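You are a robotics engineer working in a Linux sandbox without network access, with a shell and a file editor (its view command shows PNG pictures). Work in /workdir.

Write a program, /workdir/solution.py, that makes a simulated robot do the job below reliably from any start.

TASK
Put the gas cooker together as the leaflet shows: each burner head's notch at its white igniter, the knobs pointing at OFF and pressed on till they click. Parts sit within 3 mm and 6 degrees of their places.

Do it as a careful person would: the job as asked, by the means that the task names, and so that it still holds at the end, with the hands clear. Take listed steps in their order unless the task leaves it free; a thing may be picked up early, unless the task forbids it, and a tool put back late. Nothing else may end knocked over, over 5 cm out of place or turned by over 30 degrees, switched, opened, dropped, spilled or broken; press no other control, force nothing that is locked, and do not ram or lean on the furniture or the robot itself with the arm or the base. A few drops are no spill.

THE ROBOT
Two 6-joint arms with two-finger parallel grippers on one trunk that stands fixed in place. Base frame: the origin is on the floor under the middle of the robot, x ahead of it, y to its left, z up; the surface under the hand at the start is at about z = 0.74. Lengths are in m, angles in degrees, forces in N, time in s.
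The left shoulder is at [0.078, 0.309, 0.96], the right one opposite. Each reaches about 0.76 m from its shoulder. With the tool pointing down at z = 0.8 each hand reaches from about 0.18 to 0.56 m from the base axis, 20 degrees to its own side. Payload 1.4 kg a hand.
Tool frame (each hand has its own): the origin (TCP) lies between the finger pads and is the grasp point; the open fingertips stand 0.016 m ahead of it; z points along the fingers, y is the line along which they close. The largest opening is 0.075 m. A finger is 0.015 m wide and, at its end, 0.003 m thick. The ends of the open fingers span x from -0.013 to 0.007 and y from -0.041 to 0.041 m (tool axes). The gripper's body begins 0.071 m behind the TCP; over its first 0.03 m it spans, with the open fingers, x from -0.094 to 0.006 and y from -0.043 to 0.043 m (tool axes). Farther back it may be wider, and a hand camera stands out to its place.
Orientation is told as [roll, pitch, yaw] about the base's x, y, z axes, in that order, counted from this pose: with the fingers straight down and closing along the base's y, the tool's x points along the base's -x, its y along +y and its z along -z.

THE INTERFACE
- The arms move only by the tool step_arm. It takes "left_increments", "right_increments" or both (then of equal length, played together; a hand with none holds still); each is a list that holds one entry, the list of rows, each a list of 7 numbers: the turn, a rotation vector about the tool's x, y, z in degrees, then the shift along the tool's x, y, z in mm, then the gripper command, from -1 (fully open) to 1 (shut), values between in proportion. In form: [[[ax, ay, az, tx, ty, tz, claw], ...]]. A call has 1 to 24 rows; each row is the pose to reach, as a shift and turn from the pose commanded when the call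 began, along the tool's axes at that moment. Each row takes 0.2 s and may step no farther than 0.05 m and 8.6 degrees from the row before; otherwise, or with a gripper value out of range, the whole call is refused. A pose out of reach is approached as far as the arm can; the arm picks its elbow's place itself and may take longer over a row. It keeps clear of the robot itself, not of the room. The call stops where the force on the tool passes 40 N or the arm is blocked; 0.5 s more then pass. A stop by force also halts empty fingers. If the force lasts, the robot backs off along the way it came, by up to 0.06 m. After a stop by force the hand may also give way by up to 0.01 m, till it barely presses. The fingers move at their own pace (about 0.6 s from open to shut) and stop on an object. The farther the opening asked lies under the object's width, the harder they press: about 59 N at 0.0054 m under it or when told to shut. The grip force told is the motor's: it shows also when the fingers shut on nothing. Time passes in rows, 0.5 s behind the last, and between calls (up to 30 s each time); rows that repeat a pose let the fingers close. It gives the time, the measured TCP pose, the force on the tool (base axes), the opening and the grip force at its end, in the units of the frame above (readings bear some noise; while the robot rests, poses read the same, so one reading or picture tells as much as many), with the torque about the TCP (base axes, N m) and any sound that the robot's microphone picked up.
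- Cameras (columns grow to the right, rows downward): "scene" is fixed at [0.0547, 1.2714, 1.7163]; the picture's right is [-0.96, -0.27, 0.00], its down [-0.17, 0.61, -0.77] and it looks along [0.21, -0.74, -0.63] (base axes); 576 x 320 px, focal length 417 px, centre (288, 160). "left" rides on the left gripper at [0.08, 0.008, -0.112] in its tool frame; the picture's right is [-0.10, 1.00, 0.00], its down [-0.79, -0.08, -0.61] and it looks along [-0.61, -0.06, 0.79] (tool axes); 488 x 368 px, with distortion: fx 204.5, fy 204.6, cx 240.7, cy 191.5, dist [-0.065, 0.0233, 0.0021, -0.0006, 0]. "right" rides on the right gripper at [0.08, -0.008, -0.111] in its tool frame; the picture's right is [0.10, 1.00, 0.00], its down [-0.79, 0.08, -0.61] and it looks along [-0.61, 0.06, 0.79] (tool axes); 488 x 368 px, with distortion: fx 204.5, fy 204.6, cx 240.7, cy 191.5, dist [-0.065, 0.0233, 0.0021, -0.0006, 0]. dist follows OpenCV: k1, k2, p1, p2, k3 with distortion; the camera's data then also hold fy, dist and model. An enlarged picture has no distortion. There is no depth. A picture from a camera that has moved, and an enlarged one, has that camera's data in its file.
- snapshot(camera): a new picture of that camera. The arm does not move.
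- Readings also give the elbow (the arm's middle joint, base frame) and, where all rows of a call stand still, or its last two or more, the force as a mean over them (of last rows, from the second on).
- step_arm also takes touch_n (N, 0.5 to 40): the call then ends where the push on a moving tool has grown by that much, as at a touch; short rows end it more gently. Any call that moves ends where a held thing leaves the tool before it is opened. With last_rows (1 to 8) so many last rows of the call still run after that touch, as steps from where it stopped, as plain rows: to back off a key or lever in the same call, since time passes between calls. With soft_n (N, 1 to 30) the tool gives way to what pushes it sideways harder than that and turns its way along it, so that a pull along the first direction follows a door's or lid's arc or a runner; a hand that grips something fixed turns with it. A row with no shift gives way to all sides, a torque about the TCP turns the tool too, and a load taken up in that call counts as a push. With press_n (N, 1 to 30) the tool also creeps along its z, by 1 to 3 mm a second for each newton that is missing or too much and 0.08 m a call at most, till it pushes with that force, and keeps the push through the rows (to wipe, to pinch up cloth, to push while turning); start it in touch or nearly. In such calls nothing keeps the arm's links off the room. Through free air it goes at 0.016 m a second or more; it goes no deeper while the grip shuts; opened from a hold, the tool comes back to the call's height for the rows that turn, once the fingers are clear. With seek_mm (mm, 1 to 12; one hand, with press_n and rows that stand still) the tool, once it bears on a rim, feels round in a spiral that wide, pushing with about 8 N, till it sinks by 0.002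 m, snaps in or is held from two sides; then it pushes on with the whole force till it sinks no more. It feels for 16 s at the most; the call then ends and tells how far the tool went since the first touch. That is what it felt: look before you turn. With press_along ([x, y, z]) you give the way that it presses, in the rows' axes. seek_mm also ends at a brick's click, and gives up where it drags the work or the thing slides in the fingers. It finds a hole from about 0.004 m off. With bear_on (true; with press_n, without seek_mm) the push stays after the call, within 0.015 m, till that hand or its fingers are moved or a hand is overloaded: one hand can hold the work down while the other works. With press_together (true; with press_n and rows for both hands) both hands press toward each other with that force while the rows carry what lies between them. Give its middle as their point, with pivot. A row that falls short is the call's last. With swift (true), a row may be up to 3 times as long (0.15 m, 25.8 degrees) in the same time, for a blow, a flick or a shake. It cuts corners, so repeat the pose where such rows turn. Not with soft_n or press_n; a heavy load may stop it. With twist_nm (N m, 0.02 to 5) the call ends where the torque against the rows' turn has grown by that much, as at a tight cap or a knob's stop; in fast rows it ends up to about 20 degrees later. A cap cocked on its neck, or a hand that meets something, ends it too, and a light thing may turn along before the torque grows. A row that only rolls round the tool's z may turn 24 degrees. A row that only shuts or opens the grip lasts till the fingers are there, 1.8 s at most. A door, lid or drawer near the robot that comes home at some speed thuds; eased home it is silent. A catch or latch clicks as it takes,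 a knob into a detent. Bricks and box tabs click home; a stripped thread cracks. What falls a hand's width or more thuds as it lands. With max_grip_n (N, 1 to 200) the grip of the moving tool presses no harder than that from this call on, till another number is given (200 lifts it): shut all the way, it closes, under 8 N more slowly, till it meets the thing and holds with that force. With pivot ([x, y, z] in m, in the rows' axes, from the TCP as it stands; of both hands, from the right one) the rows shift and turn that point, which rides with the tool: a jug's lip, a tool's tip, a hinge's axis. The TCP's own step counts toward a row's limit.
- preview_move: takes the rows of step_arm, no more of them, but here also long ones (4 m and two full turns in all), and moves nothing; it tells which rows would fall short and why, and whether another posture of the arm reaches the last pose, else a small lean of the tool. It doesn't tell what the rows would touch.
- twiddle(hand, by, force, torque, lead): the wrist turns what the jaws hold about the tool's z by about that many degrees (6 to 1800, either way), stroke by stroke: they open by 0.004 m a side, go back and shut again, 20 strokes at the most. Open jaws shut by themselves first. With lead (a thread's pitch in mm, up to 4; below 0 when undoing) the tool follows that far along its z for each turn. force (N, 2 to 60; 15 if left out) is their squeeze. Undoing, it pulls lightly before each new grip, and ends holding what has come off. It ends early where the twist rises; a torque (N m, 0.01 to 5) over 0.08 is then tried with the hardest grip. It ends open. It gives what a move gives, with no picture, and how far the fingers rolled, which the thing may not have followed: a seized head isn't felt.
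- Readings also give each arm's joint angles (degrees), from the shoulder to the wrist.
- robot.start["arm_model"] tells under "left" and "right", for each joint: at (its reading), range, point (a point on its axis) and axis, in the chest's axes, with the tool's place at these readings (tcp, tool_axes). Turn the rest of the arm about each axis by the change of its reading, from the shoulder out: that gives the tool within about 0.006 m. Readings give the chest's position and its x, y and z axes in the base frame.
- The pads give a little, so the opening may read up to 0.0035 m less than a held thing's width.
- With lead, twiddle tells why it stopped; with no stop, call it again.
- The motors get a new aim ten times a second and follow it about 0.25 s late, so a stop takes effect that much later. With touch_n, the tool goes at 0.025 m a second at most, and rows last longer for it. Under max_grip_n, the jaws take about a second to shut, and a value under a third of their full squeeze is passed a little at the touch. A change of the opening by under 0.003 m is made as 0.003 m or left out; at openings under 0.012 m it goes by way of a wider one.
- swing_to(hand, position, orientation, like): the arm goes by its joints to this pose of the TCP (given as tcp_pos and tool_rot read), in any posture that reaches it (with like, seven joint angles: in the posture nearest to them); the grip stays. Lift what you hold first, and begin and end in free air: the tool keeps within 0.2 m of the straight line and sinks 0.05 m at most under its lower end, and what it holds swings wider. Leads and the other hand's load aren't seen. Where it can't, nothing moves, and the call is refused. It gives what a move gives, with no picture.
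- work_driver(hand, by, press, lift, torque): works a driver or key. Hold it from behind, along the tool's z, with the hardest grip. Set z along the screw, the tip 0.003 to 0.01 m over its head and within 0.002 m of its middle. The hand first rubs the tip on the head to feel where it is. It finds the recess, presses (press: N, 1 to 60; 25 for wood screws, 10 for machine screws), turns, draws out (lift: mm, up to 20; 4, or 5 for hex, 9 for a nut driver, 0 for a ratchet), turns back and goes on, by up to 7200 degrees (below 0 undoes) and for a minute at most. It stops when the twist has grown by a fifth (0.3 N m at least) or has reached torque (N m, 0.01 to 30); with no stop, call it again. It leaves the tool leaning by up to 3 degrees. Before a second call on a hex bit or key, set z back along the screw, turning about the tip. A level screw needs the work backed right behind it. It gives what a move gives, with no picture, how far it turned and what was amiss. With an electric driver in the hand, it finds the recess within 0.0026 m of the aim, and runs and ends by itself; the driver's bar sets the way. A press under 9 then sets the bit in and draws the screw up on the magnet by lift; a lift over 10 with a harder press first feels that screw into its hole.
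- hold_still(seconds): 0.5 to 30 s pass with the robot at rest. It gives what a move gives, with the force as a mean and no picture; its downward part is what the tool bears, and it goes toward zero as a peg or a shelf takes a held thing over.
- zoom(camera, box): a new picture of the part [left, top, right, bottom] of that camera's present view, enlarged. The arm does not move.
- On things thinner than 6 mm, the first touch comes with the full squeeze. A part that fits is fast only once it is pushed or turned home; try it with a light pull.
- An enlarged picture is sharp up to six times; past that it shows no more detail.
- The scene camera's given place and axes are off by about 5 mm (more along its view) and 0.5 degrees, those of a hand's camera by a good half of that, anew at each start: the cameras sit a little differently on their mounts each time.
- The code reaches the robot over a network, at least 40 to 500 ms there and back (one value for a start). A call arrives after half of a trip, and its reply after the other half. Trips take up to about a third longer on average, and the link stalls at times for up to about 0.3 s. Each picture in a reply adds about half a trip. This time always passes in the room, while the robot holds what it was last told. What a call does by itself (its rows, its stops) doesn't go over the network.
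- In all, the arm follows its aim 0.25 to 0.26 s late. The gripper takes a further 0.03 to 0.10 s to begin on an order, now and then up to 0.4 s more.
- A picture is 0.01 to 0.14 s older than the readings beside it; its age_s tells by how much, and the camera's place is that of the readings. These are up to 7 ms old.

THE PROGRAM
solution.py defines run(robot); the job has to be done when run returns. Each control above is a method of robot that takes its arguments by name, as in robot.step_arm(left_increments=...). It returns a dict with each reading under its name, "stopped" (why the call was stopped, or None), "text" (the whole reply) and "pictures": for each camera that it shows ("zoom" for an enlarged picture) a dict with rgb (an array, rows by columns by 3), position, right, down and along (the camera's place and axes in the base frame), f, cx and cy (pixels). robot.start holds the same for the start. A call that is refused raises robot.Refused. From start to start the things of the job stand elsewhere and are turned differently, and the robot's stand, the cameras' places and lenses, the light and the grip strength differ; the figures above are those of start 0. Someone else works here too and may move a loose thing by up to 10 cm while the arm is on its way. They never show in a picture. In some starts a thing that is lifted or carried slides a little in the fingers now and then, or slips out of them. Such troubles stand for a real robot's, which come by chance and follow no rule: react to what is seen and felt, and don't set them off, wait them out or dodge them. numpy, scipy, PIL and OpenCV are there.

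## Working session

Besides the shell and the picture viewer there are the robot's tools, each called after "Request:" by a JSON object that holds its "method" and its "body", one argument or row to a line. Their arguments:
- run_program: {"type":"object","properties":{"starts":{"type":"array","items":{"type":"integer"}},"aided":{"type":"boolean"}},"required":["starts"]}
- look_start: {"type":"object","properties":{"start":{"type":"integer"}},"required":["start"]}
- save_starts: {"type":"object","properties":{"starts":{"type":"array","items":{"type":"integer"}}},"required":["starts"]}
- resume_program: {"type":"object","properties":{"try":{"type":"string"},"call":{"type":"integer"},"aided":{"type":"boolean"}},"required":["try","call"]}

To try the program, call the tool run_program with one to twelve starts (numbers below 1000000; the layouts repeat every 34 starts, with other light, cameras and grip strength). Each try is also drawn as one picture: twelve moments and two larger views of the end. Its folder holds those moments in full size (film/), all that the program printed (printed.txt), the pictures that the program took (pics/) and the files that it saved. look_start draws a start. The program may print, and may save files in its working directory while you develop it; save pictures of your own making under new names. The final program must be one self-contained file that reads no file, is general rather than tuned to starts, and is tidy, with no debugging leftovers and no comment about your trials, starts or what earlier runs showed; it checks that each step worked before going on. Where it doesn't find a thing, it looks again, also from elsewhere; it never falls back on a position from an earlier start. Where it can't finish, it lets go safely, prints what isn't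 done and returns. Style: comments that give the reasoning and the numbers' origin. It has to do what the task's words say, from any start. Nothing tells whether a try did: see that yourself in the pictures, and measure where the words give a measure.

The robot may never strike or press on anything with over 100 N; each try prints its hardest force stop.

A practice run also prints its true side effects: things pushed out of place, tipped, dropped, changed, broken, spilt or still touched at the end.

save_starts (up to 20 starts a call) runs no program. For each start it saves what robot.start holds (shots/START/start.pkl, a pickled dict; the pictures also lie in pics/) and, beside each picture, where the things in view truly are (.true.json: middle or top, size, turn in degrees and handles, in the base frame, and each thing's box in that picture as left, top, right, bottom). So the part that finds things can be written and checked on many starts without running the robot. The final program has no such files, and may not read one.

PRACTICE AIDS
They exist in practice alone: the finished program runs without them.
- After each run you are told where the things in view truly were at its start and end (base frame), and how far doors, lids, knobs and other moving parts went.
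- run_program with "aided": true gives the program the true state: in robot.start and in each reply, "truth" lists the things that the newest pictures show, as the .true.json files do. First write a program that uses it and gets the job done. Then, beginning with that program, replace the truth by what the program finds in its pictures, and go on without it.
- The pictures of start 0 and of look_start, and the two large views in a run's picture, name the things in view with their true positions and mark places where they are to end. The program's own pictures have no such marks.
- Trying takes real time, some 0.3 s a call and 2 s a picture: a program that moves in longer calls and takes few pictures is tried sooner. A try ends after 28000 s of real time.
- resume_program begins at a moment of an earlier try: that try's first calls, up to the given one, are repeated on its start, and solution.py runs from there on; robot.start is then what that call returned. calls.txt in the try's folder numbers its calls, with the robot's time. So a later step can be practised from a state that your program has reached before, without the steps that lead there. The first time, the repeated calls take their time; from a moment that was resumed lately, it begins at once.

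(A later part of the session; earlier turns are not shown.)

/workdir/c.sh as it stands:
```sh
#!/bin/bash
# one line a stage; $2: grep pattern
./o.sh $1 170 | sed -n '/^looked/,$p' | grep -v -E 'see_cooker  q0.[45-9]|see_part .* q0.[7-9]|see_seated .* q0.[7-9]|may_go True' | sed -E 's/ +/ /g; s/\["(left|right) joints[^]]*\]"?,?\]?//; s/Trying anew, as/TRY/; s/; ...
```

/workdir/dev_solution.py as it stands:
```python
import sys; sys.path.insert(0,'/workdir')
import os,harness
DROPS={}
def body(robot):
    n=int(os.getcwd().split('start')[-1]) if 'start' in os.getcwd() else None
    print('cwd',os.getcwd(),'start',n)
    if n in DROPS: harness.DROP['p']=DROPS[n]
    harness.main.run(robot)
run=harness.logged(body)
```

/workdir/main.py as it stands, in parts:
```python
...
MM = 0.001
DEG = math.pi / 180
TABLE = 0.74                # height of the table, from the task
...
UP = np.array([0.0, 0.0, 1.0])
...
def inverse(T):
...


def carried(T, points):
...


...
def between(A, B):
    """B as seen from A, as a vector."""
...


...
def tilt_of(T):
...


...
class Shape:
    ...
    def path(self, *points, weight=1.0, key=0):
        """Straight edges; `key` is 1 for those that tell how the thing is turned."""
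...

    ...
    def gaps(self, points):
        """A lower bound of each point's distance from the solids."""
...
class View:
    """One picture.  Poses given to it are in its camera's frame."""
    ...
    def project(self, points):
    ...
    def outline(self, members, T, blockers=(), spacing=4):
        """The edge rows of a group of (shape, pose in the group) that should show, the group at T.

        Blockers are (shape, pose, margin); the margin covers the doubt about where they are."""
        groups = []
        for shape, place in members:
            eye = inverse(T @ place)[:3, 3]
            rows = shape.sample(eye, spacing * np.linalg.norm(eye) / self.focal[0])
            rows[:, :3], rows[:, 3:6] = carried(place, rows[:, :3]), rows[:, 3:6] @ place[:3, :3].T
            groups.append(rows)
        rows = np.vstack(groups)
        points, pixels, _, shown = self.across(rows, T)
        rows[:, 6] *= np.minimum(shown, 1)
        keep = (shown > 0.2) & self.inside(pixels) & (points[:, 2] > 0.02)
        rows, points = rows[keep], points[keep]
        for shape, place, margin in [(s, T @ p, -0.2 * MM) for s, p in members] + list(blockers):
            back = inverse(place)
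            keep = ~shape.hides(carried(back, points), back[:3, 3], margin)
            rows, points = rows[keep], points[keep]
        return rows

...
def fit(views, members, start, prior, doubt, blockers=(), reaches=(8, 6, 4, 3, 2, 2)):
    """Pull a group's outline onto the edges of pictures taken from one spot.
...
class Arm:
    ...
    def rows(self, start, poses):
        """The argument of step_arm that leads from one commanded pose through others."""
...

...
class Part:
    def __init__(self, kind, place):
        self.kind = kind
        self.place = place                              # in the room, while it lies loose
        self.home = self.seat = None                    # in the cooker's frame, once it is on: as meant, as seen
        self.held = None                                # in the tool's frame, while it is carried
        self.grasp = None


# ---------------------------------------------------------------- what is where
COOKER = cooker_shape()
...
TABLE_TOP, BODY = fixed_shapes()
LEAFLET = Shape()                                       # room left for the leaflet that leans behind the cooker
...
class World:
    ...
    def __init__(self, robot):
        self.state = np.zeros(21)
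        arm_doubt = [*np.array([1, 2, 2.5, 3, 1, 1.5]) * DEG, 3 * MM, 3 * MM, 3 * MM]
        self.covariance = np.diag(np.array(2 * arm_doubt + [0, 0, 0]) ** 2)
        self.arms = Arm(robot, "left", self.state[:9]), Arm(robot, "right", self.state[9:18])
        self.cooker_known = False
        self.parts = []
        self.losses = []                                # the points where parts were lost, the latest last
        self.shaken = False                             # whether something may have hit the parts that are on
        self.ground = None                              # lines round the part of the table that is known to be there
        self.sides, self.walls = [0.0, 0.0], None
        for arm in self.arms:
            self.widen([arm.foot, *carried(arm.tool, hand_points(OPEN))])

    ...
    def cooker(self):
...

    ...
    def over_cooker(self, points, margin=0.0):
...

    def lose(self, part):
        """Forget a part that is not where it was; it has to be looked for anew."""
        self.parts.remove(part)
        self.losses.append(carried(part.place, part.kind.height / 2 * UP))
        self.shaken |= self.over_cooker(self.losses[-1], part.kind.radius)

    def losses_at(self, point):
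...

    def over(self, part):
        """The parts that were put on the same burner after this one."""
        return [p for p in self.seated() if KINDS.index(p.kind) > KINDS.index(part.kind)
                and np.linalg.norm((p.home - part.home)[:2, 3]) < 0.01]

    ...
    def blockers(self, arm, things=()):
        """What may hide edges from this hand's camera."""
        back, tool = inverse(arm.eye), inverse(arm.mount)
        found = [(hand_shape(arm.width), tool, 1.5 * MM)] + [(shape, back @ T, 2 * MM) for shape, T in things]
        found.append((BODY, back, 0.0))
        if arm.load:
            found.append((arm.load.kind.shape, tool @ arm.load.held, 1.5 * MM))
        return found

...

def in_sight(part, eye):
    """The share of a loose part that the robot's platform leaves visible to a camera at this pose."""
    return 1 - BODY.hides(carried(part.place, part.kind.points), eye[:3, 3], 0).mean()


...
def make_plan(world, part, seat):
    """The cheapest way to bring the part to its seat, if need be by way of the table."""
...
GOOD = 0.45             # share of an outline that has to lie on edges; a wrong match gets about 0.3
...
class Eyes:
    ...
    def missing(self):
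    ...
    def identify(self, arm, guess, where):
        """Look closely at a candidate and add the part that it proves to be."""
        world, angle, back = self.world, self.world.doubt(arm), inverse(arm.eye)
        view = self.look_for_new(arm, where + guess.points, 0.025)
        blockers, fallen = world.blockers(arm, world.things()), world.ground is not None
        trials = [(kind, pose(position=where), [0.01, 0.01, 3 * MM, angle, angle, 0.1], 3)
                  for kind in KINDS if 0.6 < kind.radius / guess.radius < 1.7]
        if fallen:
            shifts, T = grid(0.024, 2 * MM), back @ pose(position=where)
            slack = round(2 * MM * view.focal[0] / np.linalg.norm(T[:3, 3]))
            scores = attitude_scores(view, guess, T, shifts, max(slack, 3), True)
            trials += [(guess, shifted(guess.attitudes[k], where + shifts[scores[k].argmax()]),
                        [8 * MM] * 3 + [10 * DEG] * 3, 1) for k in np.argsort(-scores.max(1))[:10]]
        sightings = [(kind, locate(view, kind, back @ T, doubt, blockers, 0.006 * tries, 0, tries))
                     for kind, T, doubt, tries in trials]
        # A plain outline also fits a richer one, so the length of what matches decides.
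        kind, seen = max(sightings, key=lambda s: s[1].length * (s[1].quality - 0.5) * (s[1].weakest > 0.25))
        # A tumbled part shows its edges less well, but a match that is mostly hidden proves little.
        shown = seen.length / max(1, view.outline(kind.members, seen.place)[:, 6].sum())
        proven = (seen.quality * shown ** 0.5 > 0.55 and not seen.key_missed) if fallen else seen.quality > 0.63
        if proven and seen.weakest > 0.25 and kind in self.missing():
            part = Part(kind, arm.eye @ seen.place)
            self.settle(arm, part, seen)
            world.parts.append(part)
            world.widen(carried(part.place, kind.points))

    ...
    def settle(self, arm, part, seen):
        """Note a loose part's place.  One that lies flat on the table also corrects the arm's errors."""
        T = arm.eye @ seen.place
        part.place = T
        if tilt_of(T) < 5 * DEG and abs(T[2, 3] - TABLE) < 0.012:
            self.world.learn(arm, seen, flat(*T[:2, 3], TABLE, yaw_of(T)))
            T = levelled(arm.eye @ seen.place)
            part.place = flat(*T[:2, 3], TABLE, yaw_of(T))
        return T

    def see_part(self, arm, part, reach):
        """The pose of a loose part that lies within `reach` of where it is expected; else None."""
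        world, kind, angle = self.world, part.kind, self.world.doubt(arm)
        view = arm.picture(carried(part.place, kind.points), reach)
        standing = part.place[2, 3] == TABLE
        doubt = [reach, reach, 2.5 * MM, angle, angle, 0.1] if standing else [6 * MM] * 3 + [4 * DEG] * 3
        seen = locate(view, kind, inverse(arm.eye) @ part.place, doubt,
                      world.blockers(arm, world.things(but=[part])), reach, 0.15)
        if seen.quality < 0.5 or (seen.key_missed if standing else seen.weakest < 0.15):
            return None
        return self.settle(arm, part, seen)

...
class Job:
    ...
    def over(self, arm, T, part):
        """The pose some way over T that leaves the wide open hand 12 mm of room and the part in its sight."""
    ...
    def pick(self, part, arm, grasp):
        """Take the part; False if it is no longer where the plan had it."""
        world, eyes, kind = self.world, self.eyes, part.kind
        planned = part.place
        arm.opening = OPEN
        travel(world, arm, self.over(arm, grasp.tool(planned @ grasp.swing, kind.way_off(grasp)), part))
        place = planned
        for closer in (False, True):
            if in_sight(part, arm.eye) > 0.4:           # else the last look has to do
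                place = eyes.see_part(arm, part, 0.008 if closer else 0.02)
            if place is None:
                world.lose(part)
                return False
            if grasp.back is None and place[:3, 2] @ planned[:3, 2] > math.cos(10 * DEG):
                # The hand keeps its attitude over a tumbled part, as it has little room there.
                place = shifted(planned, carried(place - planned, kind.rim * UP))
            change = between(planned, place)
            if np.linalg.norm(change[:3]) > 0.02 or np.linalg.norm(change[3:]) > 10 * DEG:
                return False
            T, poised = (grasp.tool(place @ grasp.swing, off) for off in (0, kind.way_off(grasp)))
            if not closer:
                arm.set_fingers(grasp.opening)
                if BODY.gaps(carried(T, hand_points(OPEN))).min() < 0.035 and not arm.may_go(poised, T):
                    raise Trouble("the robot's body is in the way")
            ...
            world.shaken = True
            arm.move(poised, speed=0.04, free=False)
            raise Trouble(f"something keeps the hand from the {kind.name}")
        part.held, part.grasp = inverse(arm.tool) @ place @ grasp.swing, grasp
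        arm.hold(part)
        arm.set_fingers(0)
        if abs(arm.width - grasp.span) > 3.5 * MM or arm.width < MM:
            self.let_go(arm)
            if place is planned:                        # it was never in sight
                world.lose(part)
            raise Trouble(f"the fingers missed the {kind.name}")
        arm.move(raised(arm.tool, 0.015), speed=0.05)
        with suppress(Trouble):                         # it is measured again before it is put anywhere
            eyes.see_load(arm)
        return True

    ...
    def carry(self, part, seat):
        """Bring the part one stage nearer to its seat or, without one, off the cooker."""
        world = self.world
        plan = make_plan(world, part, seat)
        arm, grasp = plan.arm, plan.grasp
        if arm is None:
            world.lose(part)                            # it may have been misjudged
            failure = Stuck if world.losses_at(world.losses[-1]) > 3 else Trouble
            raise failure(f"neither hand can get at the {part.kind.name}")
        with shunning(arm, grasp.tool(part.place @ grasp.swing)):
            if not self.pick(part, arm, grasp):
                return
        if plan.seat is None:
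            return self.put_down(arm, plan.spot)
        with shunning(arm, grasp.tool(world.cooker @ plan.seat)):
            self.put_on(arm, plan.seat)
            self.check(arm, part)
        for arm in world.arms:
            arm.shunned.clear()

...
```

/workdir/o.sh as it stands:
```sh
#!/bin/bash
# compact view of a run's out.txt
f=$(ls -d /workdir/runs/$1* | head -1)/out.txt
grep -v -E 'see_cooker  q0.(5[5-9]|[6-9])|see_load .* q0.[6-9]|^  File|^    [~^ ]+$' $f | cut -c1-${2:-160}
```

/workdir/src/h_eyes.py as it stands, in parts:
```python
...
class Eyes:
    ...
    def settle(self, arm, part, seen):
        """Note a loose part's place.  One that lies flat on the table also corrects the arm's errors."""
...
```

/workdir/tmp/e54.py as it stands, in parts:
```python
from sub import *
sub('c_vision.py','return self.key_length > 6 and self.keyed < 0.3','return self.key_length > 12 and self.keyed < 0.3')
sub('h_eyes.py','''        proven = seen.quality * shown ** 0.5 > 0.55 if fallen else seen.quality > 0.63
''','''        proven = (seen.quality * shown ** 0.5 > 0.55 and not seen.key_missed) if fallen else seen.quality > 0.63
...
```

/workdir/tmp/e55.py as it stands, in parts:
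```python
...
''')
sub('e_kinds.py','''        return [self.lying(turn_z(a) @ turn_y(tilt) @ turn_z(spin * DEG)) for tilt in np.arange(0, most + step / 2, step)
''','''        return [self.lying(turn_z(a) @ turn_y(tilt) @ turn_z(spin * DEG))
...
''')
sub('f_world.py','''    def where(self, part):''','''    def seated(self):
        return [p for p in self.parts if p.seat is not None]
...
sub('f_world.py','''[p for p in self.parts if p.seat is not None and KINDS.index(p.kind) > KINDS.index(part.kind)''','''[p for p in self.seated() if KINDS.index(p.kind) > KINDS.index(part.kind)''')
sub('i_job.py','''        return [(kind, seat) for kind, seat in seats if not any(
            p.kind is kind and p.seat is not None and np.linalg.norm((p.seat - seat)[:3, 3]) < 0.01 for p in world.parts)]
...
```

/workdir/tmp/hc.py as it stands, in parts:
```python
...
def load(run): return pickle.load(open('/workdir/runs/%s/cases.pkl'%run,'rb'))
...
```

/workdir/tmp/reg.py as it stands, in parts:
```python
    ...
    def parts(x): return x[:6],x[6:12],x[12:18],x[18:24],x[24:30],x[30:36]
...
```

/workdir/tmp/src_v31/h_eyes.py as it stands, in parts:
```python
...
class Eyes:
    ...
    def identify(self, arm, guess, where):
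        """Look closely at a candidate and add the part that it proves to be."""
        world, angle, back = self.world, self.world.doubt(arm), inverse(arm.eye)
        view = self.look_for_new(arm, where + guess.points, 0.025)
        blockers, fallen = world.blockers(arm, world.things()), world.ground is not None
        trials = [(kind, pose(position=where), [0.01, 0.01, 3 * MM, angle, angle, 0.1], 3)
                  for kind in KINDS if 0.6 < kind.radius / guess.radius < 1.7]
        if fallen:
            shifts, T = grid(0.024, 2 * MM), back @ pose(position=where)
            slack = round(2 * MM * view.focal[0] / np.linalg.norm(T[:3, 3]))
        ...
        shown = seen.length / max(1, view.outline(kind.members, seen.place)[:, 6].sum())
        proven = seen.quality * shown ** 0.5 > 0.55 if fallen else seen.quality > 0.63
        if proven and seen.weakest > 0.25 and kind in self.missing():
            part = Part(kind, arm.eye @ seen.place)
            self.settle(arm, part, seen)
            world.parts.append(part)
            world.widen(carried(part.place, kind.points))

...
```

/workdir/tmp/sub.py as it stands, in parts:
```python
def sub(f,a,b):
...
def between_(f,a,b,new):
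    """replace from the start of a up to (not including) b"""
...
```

View /workdir/tmp/m.png

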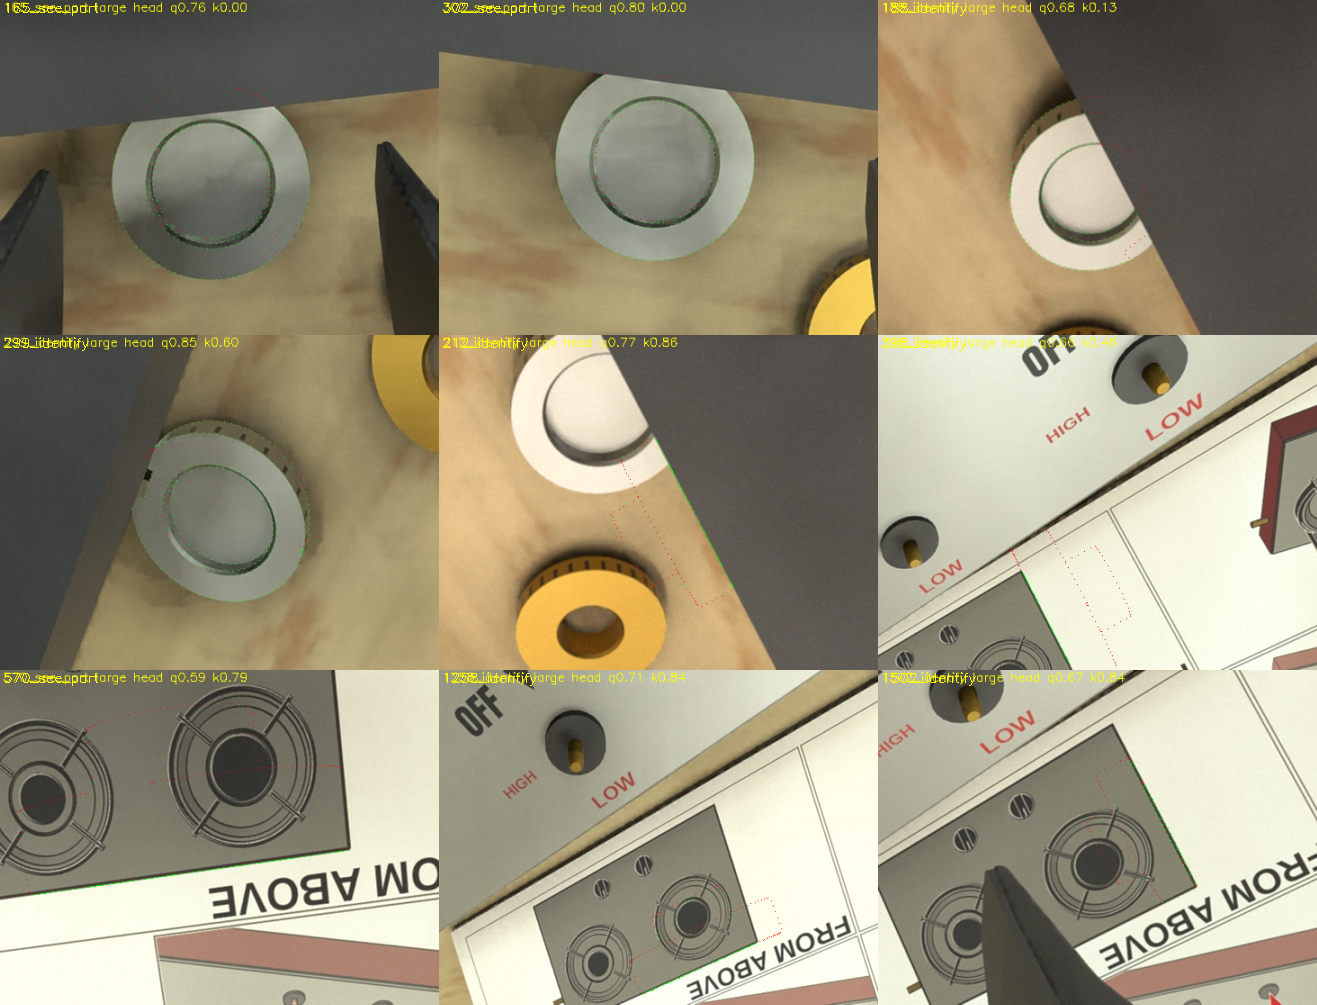

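```bash
cd /workdir && export PYTHONPATH=$PYTHONPATH:tmp; cp main.py tmp/main_v32.py; rm -rf tmp/src_v32; cp -r src tmp/src_v32; cat > tmp/e56.py <<'EOF'
from sub import *
sub('c_vision.py','''            rows, points = rows[keep], points[keep]
        return rows
''','''            rows, points = rows[keep], points[keep]
        # Seen edge-on, many edges fall on one line; together they count no more than two.
        cells = np.unique(self.project(points) // min(spacing, 6) @ (1, 4096), return_inverse=True)[1]
        rows[:, 6] /= np.maximum(1, np.bincount(cells, rows[:, 6])[cells] / 2)
        return rows
''')
sub('e_kinds.py','''        self.grasp = None
''','''        self.grasp = None
        self.turn_known = not kind.folds                # whether its notch, line or arms have been seen
''')
sub('f_world.py','''        self.shaken = False                             # whether''','''        self.phantoms = []                              # those where a tumbled part failed a second look
        self.shaken = False                             # whether''')
between_('f_world.py','    def lose(self, part):','    def over(self, part):','''    def lose(self, part, doubted=False):
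        """Forget a part that is not where it was, or perhaps never was there; it has to be looked for anew."""
        self.parts.remove(part)
        self.losses.append(carried(part.place, part.kind.height / 2 * UP))
        self.shaken |= self.over_cooker(self.losses[-1], part.kind.radius)
        if doubted and part.place[2, 3] != TABLE:
            self.phantoms.append(self.losses[-1])

    def misleads(self, point, eye):
        """Whether what looks like a fallen part there was no part before, or is rather a drawing on the leaflet."""
        if not self.losses:
            return False
        beyond = point + np.linspace(0, 0.3, 7)[:, None] * (point - eye)
        beyond = beyond[np.cumsum(COOKER.gaps(carried(inverse(self.cooker), beyond)) < 0) == 0]
        drawn = (LEAFLET.gaps(beyond - self.cooker[:3, 3]) < 0.01).any()
        return count_near(self.phantoms, point) > 1 or (drawn and count_near(self.true_losses(), point, 0.15) == 0)

    def true_losses(self):
        return [point for point in self.losses if not count_near(self.phantoms, point, MM)]

''')
sub('f_world.py','''def in_sight(part, eye):''','''def count_near(points, point, reach=0.025):
    return sum(np.linalg.norm((other - point)[:2]) < reach for other in points)


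def in_sight(part, eye):''')
sub('f_world.py','found.append((BODY, back, 0.0))','found.append((BODY, back, 5 * MM))')
sub('f_world.py','eye[:3, 3], 0).mean()','eye[:3, 3], 5 * MM).mean()')
sub('h_eyes.py','''        proven = (seen.quality * shown ** 0.5 > 0.55 and not seen.key_missed) if fallen else seen.quality > 0.63
        if proven and seen.weakest > 0.25 and kind in self.missing():
            part = Part(kind, arm.eye @ seen.place)
''','''        proven = seen.quality * shown ** 0.5 > 0.55 if fallen else seen.quality > 0.63
        part = Part(kind, arm.eye @ seen.place)
        odd = seen.weakest < 0.25 or (seen.key_missed and tilt_of(part.place) > 10 * DEG)
        if proven and not odd and kind in self.missing():
''')
sub('h_eyes.py','''        part.place = T
        if tilt_of(T) < 5''','''        part.place, part.turn_known = T, not seen.key_missed and (part.turn_known or seen.keyed > GOOD)
        if tilt_of(T) < 5''')
sub('h_eyes.py','''        if seen.quality < 0.5 or (seen.key_missed if standing else seen.weakest < 0.15):''','''        if seen.quality < (0.6 if seen.key_missed else 0.5) or (not standing and seen.weakest < 0.15):''')
sub('i_job.py','''        planned = part.place
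''','''        planned, turn_known = part.place, part.turn_known
''')
sub('i_job.py','''            if place is None:
                world.lose(part)
                return False
''','''            if place is None:
                world.lose(part, doubted=True)
                return False
            if turn_known and not part.turn_known and not closer:
                return False
''')
sub('i_job.py','''            if place is planned:                        # it was never in sight
                world.lose(part)
''','''            if place is planned or planned[2, 3] != TABLE:      # it was never in sight, or may be no part at all
                world.lose(part, doubted=True)
''')
sub('i_job.py','''        plan = make_plan(world, part, seat)
''','''        plan = make_plan(world, part, seat if part.turn_known else None)    # on a free spot its turn will show
''')
sub('i_job.py','''            world.lose(part)                            # it may have been misjudged
            failure = Stuck if world.losses_at(world.losses[-1]) > 3 else Trouble
''','''            world.lose(part, doubted=True)              # it may have been misjudged
            failure = Stuck if count_near(world.losses, world.losses[-1]) > 3 else Trouble
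''')
EOF
python tmp/e56.py && ./build.sh && cat tmp/kh.py | head -30
```

```text
import sys,pickle,os
sys.path[:0]=['/workdir','/workdir/tmp']
import main
from main import *
def fix(b):
    for s,*_ in b:
        if not hasattr(s,'fillets'): s.fillets=[]
    return b
def ov(view,members,T,bl,tag,k=2):
    im=cv2.resize(np.clip(view.raw[...,::-1]*1.0,0,255).astype(np.uint8),None,fx=k,fy=k,interpolation=cv2.INTER_CUBIC)
    im=(255*(im/255.)**.6).astype(np.uint8)
    rows=view.outline(members,T,bl,5);_,px,nm,_=view.across(rows,T);o,s=view.edges(px,nm,2)
    for p,oo,ss in zip(px,o,s): cv2.circle(im,(int((p[0]+.5)*k),int((p[1]+.5)*k)),1,(0,255,0) if ss>.25 and abs(oo)<1 else (0,0,255),-1)
    cv2.putText(im,tag,(3,14),0,.5,(0,255,255),1);return im
def V(p):
    v=View(p);v.raw=p['rgb'];return v
if __name__=='__main__':
    ims=[]
    for r,ns in (('023_start11',(270,271,272,281,287,290)),('023_start5',(322,365,369,376))):
        L={l['n']:l for l in pickle.load(open('runs/%s/log.pkl'%r,'rb'))}
        for n in ns:
            l=L[n];v=V(l['pics'][0]);bl=fix(l['blockers'])
            s=locate(v,KNOB,l['place'],l['doubt'],bl,.004)
            d=between(l['place'],s.place);print(r,n,l['who'],'q%.2f k%.2f'%(s.quality,s.keyed),(d[:3]/MM).round(1),(d[3:]/DEG).round(1))
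            if n in(270,290,322,369): ims.append(ov(v,KNOB.members,s.place,bl,str(n))[100:640,150:850])
    cv2.imwrite('tmp/m.png',np.vstack([np.hstack(ims[:2]),np.hstack(ims[2:4])]))
```

```bash
cd /workdir && export PYTHONPATH=$PYTHONPATH:tmp; cat > tmp/dq.py <<'EOF'
import sys,pickle,collections,importlib.util
sys.path[:0]=['/workdir','/workdir/tmp']
import main,main_v32 as old,numpy as np
R=collections.defaultdict(list)
for run in sys.argv[1:]:
    L=pickle.load(open(f'runs/{run}/log.pkl','rb'))
    for l in L[::2]:
        if l['who'] not in('see_load','see_part','see_seated','see_cooker','scan_for_cooker','set_mount') or l['quality']<.35: continue
        s=[m.fit([m.View(p) for p in l['pics']],l['members'],l['place'],l['place'],l['doubt'],l['blockers'],(3,2,2)) for m in(old,main)]
        d=main.between(s[0].place,s[1].place)
        R[l['who'],l['kind'] if l['who']!='see_cooker' else len(l['pics'])].append((s[0].quality,s[1].quality-s[0].quality,s[1].keyed-s[0].keyed,s[1].key_length/max(s[0].key_length,1e-9),np.linalg.norm(d[:3])*1e3,np.linalg.norm(d[3:])*57.3))
for k,v in sorted(R.items(),key=str):
    v=np.array(v);print(k,len(v),'q %.2f dq %.3f min %.3f dk %.3f kl %.2f shift %.2f max %.2f rot max %.2f'%(v[:,0].mean(),v[:,1].mean(),v[:,1].min(),v[:,2].mean(),v[:,3].mean(),v[:,4].mean(),v[:,4].max(),v[:,5].max()))
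EOF
python tmp/dq.py 032_start78 032_start51 031_start44 2>&1 | cut -c1-130
```

```text
('scan_for_cooker', None) 6 q 0.61 dq 0.019 min 0.011 dk 0.000 kl 0.00 shift 0.18 max 0.51 rot max 0.15
('see_cooker', 1) 118 q 0.66 dq 0.006 min -0.003 dk -0.003 kl 0.36 shift 0.02 max 0.16 rot max 0.07
('see_cooker', 2) 103 q 0.66 dq 0.004 min -0.004 dk -0.000 kl 0.40 shift 0.01 max 0.05 rot max 0.03
('see_load', 'flame ring') 7 q 0.85 dq 0.000 min -0.000 dk 0.000 kl 0.00 shift 0.00 max 0.00 rot max 0.00
('see_load', 'knob') 14 q 0.85 dq 0.007 min -0.000 dk 0.005 kl 0.84 shift 0.01 max 0.02 rot max 0.10
('see_load', 'large cap') 5 q 0.89 dq 0.000 min -0.000 dk 0.000 kl 0.00 shift 0.00 max 0.01 rot max 0.02
('see_load', 'large head') 11 q 0.80 dq 0.001 min -0.001 dk 0.001 kl 0.94 shift 0.00 max 0.00 rot max 0.02
('see_load', 'pan support') 12 q 0.65 dq 0.002 min -0.000 dk 0.001 kl 0.99 shift 0.00 max 0.00 rot max 0.00
('see_load', 'small cap') 5 q 0.81 dq 0.000 min 0.000 dk 0.000 kl 0.00 shift 0.00 max 0.00 rot max 0.00
('see_load', 'small head') 24 q 0.71 dq 0.000 min -0.002 dk -0.006 kl 0.94 shift 0.00 max 0.01 rot max 0.13
('see_load', 'tray') 14 q 0.80 dq 0.000 min -0.001 dk 0.000 kl 0.00 shift 0.00 max 0.01 rot max 0.00
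('see_part', 'flame ring') 3 q 0.83 dq 0.000 min -0.000 dk 0.000 kl 0.00 shift 0.00 max 0.00 rot max 0.00
('see_part', 'knob') 3 q 0.87 dq 0.000 min -0.000 dk -0.007 kl 0.88 shift 0.00 max 0.01 rot max 0.02
('see_part', 'large cap') 8 q 0.93 dq 0.000 min -0.000 dk 0.000 kl 0.00 shift 0.00 max 0.00 rot max 0.01
('see_part', 'large head') 5 q 0.89 dq 0.001 min -0.001 dk -0.003 kl 0.92 shift 0.00 max 0.00 rot max 0.01
('see_part', 'pan support') 4 q 0.71 dq 0.003 min 0.001 dk 0.002 kl 0.95 shift 0.01 max 0.02 rot max 0.05
('see_part', 'small cap') 2 q 0.80 dq 0.001 min -0.000 dk 0.000 kl 0.00 shift 0.00 max 0.01 rot max 0.00
('see_part', 'small head') 9 q 0.85 dq 0.000 min -0.001 dk -0.006 kl 0.95 shift 0.00 max 0.00 rot max 0.08
('see_part', 'tray') 6 q 0.92 dq 0.000 min 0.000 dk 0.000 kl 0.00 shift 0.00 max 0.00 rot max 0.00
('see_seated', 'flame ring') 4 q 0.83 dq 0.001 min -0.000 dk 0.000 kl 0.00 shift 0.00 max 0.01 rot max 0.01
('see_seated', 'knob') 4 q 0.88 dq -0.006 min -0.022 dk -0.010 kl 0.88 shift 0.02 max 0.06 rot max 0.26
('see_seated', 'large cap') 3 q 0.74 dq 0.001 min -0.000 dk 0.000 kl 0.00 shift 0.00 max 0.01 rot max 0.01
('see_seated', 'large head') 1 q 0.81 dq -0.001 min -0.001 dk -0.026 kl 0.90 shift 0.00 max 0.00 rot max 0.02
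('see_seated', 'pan support') 4 q 0.70 dq 0.002 min -0.002 dk 0.002 kl 0.96 shift 0.01 max 0.02 rot max 0.09
('see_seated', 'small cap') 2 q 0.91 dq 0.000 min 0.000 dk 0.000 kl 0.00 shift 0.00 max 0.00 rot max 0.00
('see_seated', 'small head') 5 q 0.75 dq -0.001 min -0.002 dk -0.007 kl 0.96 shift 0.01 max 0.02 rot max 0.08
('see_seated', 'tray') 13 q 0.80 dq -0.000 min -0.000 dk 0.000 kl 0.00 shift 0.00 max 0.00 rot max 0.00
('set_mount', None) 6 q 0.89 dq 0.000 min 0.000 dk 0.000 kl 0.00 shift 0.00 max 0.00 rot max 0.00
```

```bash
cd /workdir && export PYTHONPATH=$PYTHONPATH:tmp; (timeout 550 python tmp/hid.py 0 023_start11 023_start13 023_start25 023_start29 023_start30 023_start5 023_start7 029_start1 029_start12 029_start16 029_start2 029_start23 029_start24 029_start3 029_start8 029_start9 2>&1 | cut -c1-200 | tail -12) & (timeout 550 python tmp/hid.py 1 032_start76 2>&1 | cut -c1-170 | tail -14); wait
```

```text
MISS  029_start3 508 large cap [0.66 0.22 0.83] true [0.629, 0.217, 0.846] 0 large_cap:0.35/t1/L43/w0.01 knob:0.24/t0/L78/w0.00 large_cap:0.21/t178/L74/w0.01
MISS  029_start3 634 large cap [0.61 0.24 0.81] true [0.629, 0.217, 0.846] 0 small_cap:0.41/t0/L53/w0.21 knob:0.31/t0/L40/w0.01 flame_ring:0.27/t0/L69/w0.02
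MISS  029_start3 2375 flame ring [0.64 0.21 0.81] true [0.629, 0.217, 0.837] 0 small_cap:0.28/t0/L50/w0.06 large_cap:0.34/t0/L136/w0.17 flame_ring:0.27/t0/L167/w0.17
MISS  029_start3 2413 flame ring [0.62 0.21 0.83] true [0.629, 0.217, 0.837] 0 large_cap:0.61/t0/L202/w0.47 flame_ring:0.30/t92/L163/w0.25 flame_ring:0.34/t0/L291/w0.22
MISS  029_start3 2451 flame ring [0.6  0.21 0.81] true [0.629, 0.217, 0.837] 0 knob:0.33/t0/L61/w0.16 small_cap:0.26/t0/L57/w0.00 large_cap:0.25/t0/L87/w0.07
MISS  029_start3 2557 large head [0.6  0.21 0.83] true [0.629, 0.217, 0.823] 0 large_cap:0.29/t0/L169/w0.17 small_cap:0.21/t0/L135/w0.01 large_head:0.20/t134/L135/w0.14
MISS  029_start3 2677 large head [0.62 0.21 0.81] true [0.629, 0.217, 0.823] 0 small_cap:0.22/t0/L40/w0.00 knob:0.19/t0/L64/w0.02 large_cap:0.32/t0/L166/w0.22
MISS  029_start9 127 tray [0.54 0.23 0.83] true [0.526, 0.251, 0.814] 5 tray:0.66/t49/L248/w0.00 tray:0.28/t50/L167/w0.00 tray:0.23/t49/L174/w0.00
MISS  029_start9 994 knob [0.35 0.07 0.74] true [0.346, 0.048, 0.752] 133 knob:0.98/t74/L15/w0.00 knob:0.50/t85/L147/w0.32 knob:0.48/t85/L154/w0.26
MISS  029_start9 1139 knob [0.34 0.07 0.74] true [0.346, 0.048, 0.752] 133 knob:0.34/t115/L113/w0.14 knob:0.37/t135/L155/w0.24 knob:0.27/t0/L104/w0.03
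MISS  029_start9 1152 knob [0.33 0.05 0.74] true [0.346, 0.048, 0.752] 133 knob:0.40/t84/L129/w0.16 knob:0.39/t84/L135/w0.14 knob:0.40/t136/L171/w0.29
ok 65 wrong 0 miss 12 false 0 of 77 213s
FALSE 032_start76 174 large head [ 0.19 -0.03  0.74] large_head:0.80/t0/L224/w0.66 large_head:0.80/t0/L227/w0.66 large_head:0.80/t1/L226/w0.66
FALSE 032_start76 278 large head [ 0.19 -0.03  0.74] large_head:0.90/t1/L326/w0.80 large_head:0.90/t1/L326/w0.80 large_head:0.90/t1/L326/w0.79
FALSE 032_start76 431 large head [0.54 0.07 0.83] large_head:0.66/t93/L174/w0.45 large_head:0.18/t70/L83/w0.08 knob:0.29/t0/L160/w0.07
FALSE 032_start76 536 large head [0.57 0.1  0.83] large_head:0.67/t43/L146/w0.26 small_cap:0.21/t0/L144/w0.08 knob:0.22/t0/L155/w0.00
FALSE 032_start76 969 large head [0.56 0.13 0.81] large_head:0.58/t86/L135/w0.30 knob:0.29/t0/L115/w0.00 large_head:0.31/t90/L166/w0.17
FALSE 032_start76 1483 large head [0.68 0.06 0.74] large_head:0.65/t93/L161/w0.28 small_cap:0.46/t0/L113/w0.38 large_cap:0.44/t0/L108/w0.29
FALSE 032_start76 1716 large head [0.71 0.16 0.74] large_head:0.57/t84/L201/w0.31 large_head:0.54/t36/L213/w0.27 large_head:0.35/t42/L217/w0.23
ok 0 wrong 0 miss 0 false 7 of 70 229s
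```

```bash
cd /workdir && export PYTHONPATH=$PYTHONPATH:tmp; cat > tmp/e57.py <<'EOF'
from sub import *
between_('h_eyes.py','''        # A tumbled part shows its edges less well''','''            self.settle(arm, part, seen)
            world.parts.append''','''        # A tumbled part shows its edges less well, but a match that is mostly hidden proves little.
        # Seen edge-on it is little more than a straight line, which many things have.
        shown = seen.length / max(1, view.outline(kind.members, seen.place)[:, 6].sum())
        edge_on = abs(seen.place[:3, 2] @ seen.place[:3, 3]) < 0.17 * np.linalg.norm(seen.place[:3, 3])
        proven = seen.quality * shown ** 0.5 > (0.75 if edge_on else 0.55) if fallen else seen.quality > 0.63
        part = Part(kind, arm.eye @ seen.place)
        odd = seen.weakest < 0.25 or (seen.key_missed and tilt_of(part.place) > 10 * DEG)
        if proven and not odd and kind in self.missing():
''')
EOF
python tmp/e57.py && ./build.sh; R="023_start11 023_start13 023_start25 023_start29 023_start30 023_start5 023_start7 029_start1 029_start12 029_start16 029_start2 029_start23 029_start24 029_start8 029_start9"
(timeout 550 python tmp/hid.py 0 $R 2>&1 | cut -c1-200 | tail -8) & (timeout 550 python tmp/hid.py 1 032_start76 031_start57 2>&1 | cut -c1-170 | tail -12 > tmp/o2.txt); wait; cat tmp/o2.txt
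```

```text
MISS  029_start16 298 large cap [0.41 0.35 0.74] true [0.397, 0.357, 0.769] 90 large_cap:0.73/t90/L202/w0.35 large_cap:0.77/t90/L138/w0.26 large_cap:0.17/t89/L126/w0.05
MISS  029_start9 127 tray [0.54 0.23 0.83] true [0.526, 0.251, 0.814] 5 tray:0.66/t49/L248/w0.00 tray:0.28/t50/L167/w0.00 tray:0.23/t49/L174/w0.00
MISS  029_start9 994 knob [0.35 0.07 0.74] true [0.346, 0.048, 0.752] 133 knob:0.98/t74/L15/w0.00 knob:0.50/t85/L147/w0.32 knob:0.48/t85/L154/w0.26
MISS  029_start9 1139 knob [0.34 0.07 0.74] true [0.346, 0.048, 0.752] 133 knob:0.34/t115/L113/w0.14 knob:0.37/t135/L155/w0.24 knob:0.27/t0/L104/w0.03
MISS  029_start9 1152 knob [0.33 0.05 0.74] true [0.346, 0.048, 0.752] 133 knob:0.40/t84/L129/w0.16 knob:0.39/t84/L135/w0.14 knob:0.40/t136/L171/w0.29
ok 60 wrong 0 miss 5 false 0 of 65 196s
FALSE 032_start76 174 large head [ 0.19 -0.03  0.74] large_head:0.80/t0/L224/w0.66 large_head:0.80/t0/L227/w0.66 large_head:0.80/t1/L226/w0.66
FALSE 032_start76 278 large head [ 0.19 -0.03  0.74] large_head:0.90/t1/L326/w0.80 large_head:0.90/t1/L326/w0.80 large_head:0.90/t1/L326/w0.79
FALSE 031_start57 315 knob [0.18 0.19 0.74] knob:0.94/t1/L124/w0.63 knob:0.92/t0/L125/w0.54 knob:0.93/t1/L119/w0.57
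ok 0 wrong 0 miss 0 false 3 of 140 510s
```

```bash
cd /workdir && ./c.sh 032_start80 'TRY|may_go' 520; echo; ./c.sh 032_start65 'TRY' 700; echo; python tmp/rubs.py 032 | grep -v '^   ' | paste -sd' '; for r in runs/032_*; do grep -h 'see_part' $r/out.txt | grep -E 'head|knob|support' | grep -o -E '[a-z]+ q0.[0-9]+ k0.[0-4][0-9]' | paste -sd' ' | cut -c1-200; done | grep .
```

```text
large cap left cost 1.7 lean 12 span 58 from [0.233, 0.4, 0.74] t=292 may_go False TRY the robot's body is in the way.
knob left cost 3.9 lean 12 span 34 from [0.216, 0.248, 0.74] t=461 !! 472.4 None ["left hand out of reach, approached as far as the arm can: row 1 (row 1: the arm would meet the robot's body; short by 0.004 m and 1.0 degrees)", "left TRY out of reach.

pan support right cost 2.2 lean 48 span 3 from [0.722, -0.256, 0.74] t=354 286_see_part pan support q0.69 k0.67 [3.4 1.3 -1.1|-0.3 0.0 -0.1] 287_see_part pan support q0.61 k0.59 [-1.2 -0.4 -2.0|-0.2 0.2 0.2] at [-1.5 -0.1 0.1|0.1 -0.3 -0.2] lag [-0.1 -2.25 -1.35 -0.68 -0.3 -0.09] q [ -2.8 55.8 73.3 9.2 -17.9 -15.2] held [-0.7 -0.2 0.5|-0.1 0.3 0.0] width 3.6 [-6.7 -1.7 62.1|-0.6 1.0 -0.6] [-0.8 -0.8 30.6|-0.4 -0.3 -0.4] lag [-0.02 0.35 -0.34 -2.26 -1.07 -0.41] q [ 21.4 60.2 47.4 30.8 -24.7 -21.6] [0.6 -0.8 19.3|-0.3 -0.5 0.3] rub 298_see_load pan support q0.56 k0.58 [0.3 0.1 0.3|0.1 -0.3 -0.2] [-2.1 -0.1 12.3|0.3 0.2 -0.7] press 1.5 301_see_load pan support q0.55 k0.65 [-0.1 -0.2 -0.2|-0.2 0

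tray 3 of 24 large head 4 of 11 small head 2 of 12 flame ring 0 of 11 large cap 0 of 11 small cap 0 of 11 pan support 7 of 22 knob 5 of 22
head q0.76 k0.00 head q0.80 k0.00 head q0.21 k0.33
knob q0.06 k0.05
```

```bash
cd /workdir && sed -i 's/(0.75 if edge_on else 0.55)/(0.72 if edge_on else 0.55)/' src/h_eyes.py && ./build.sh && awk 'length>120{print FILENAME":"FNR}' src/*.py; cmp solution.py dev_solution.py; cp main.py tmp/main_v33.py
```

```text
(no output)
```

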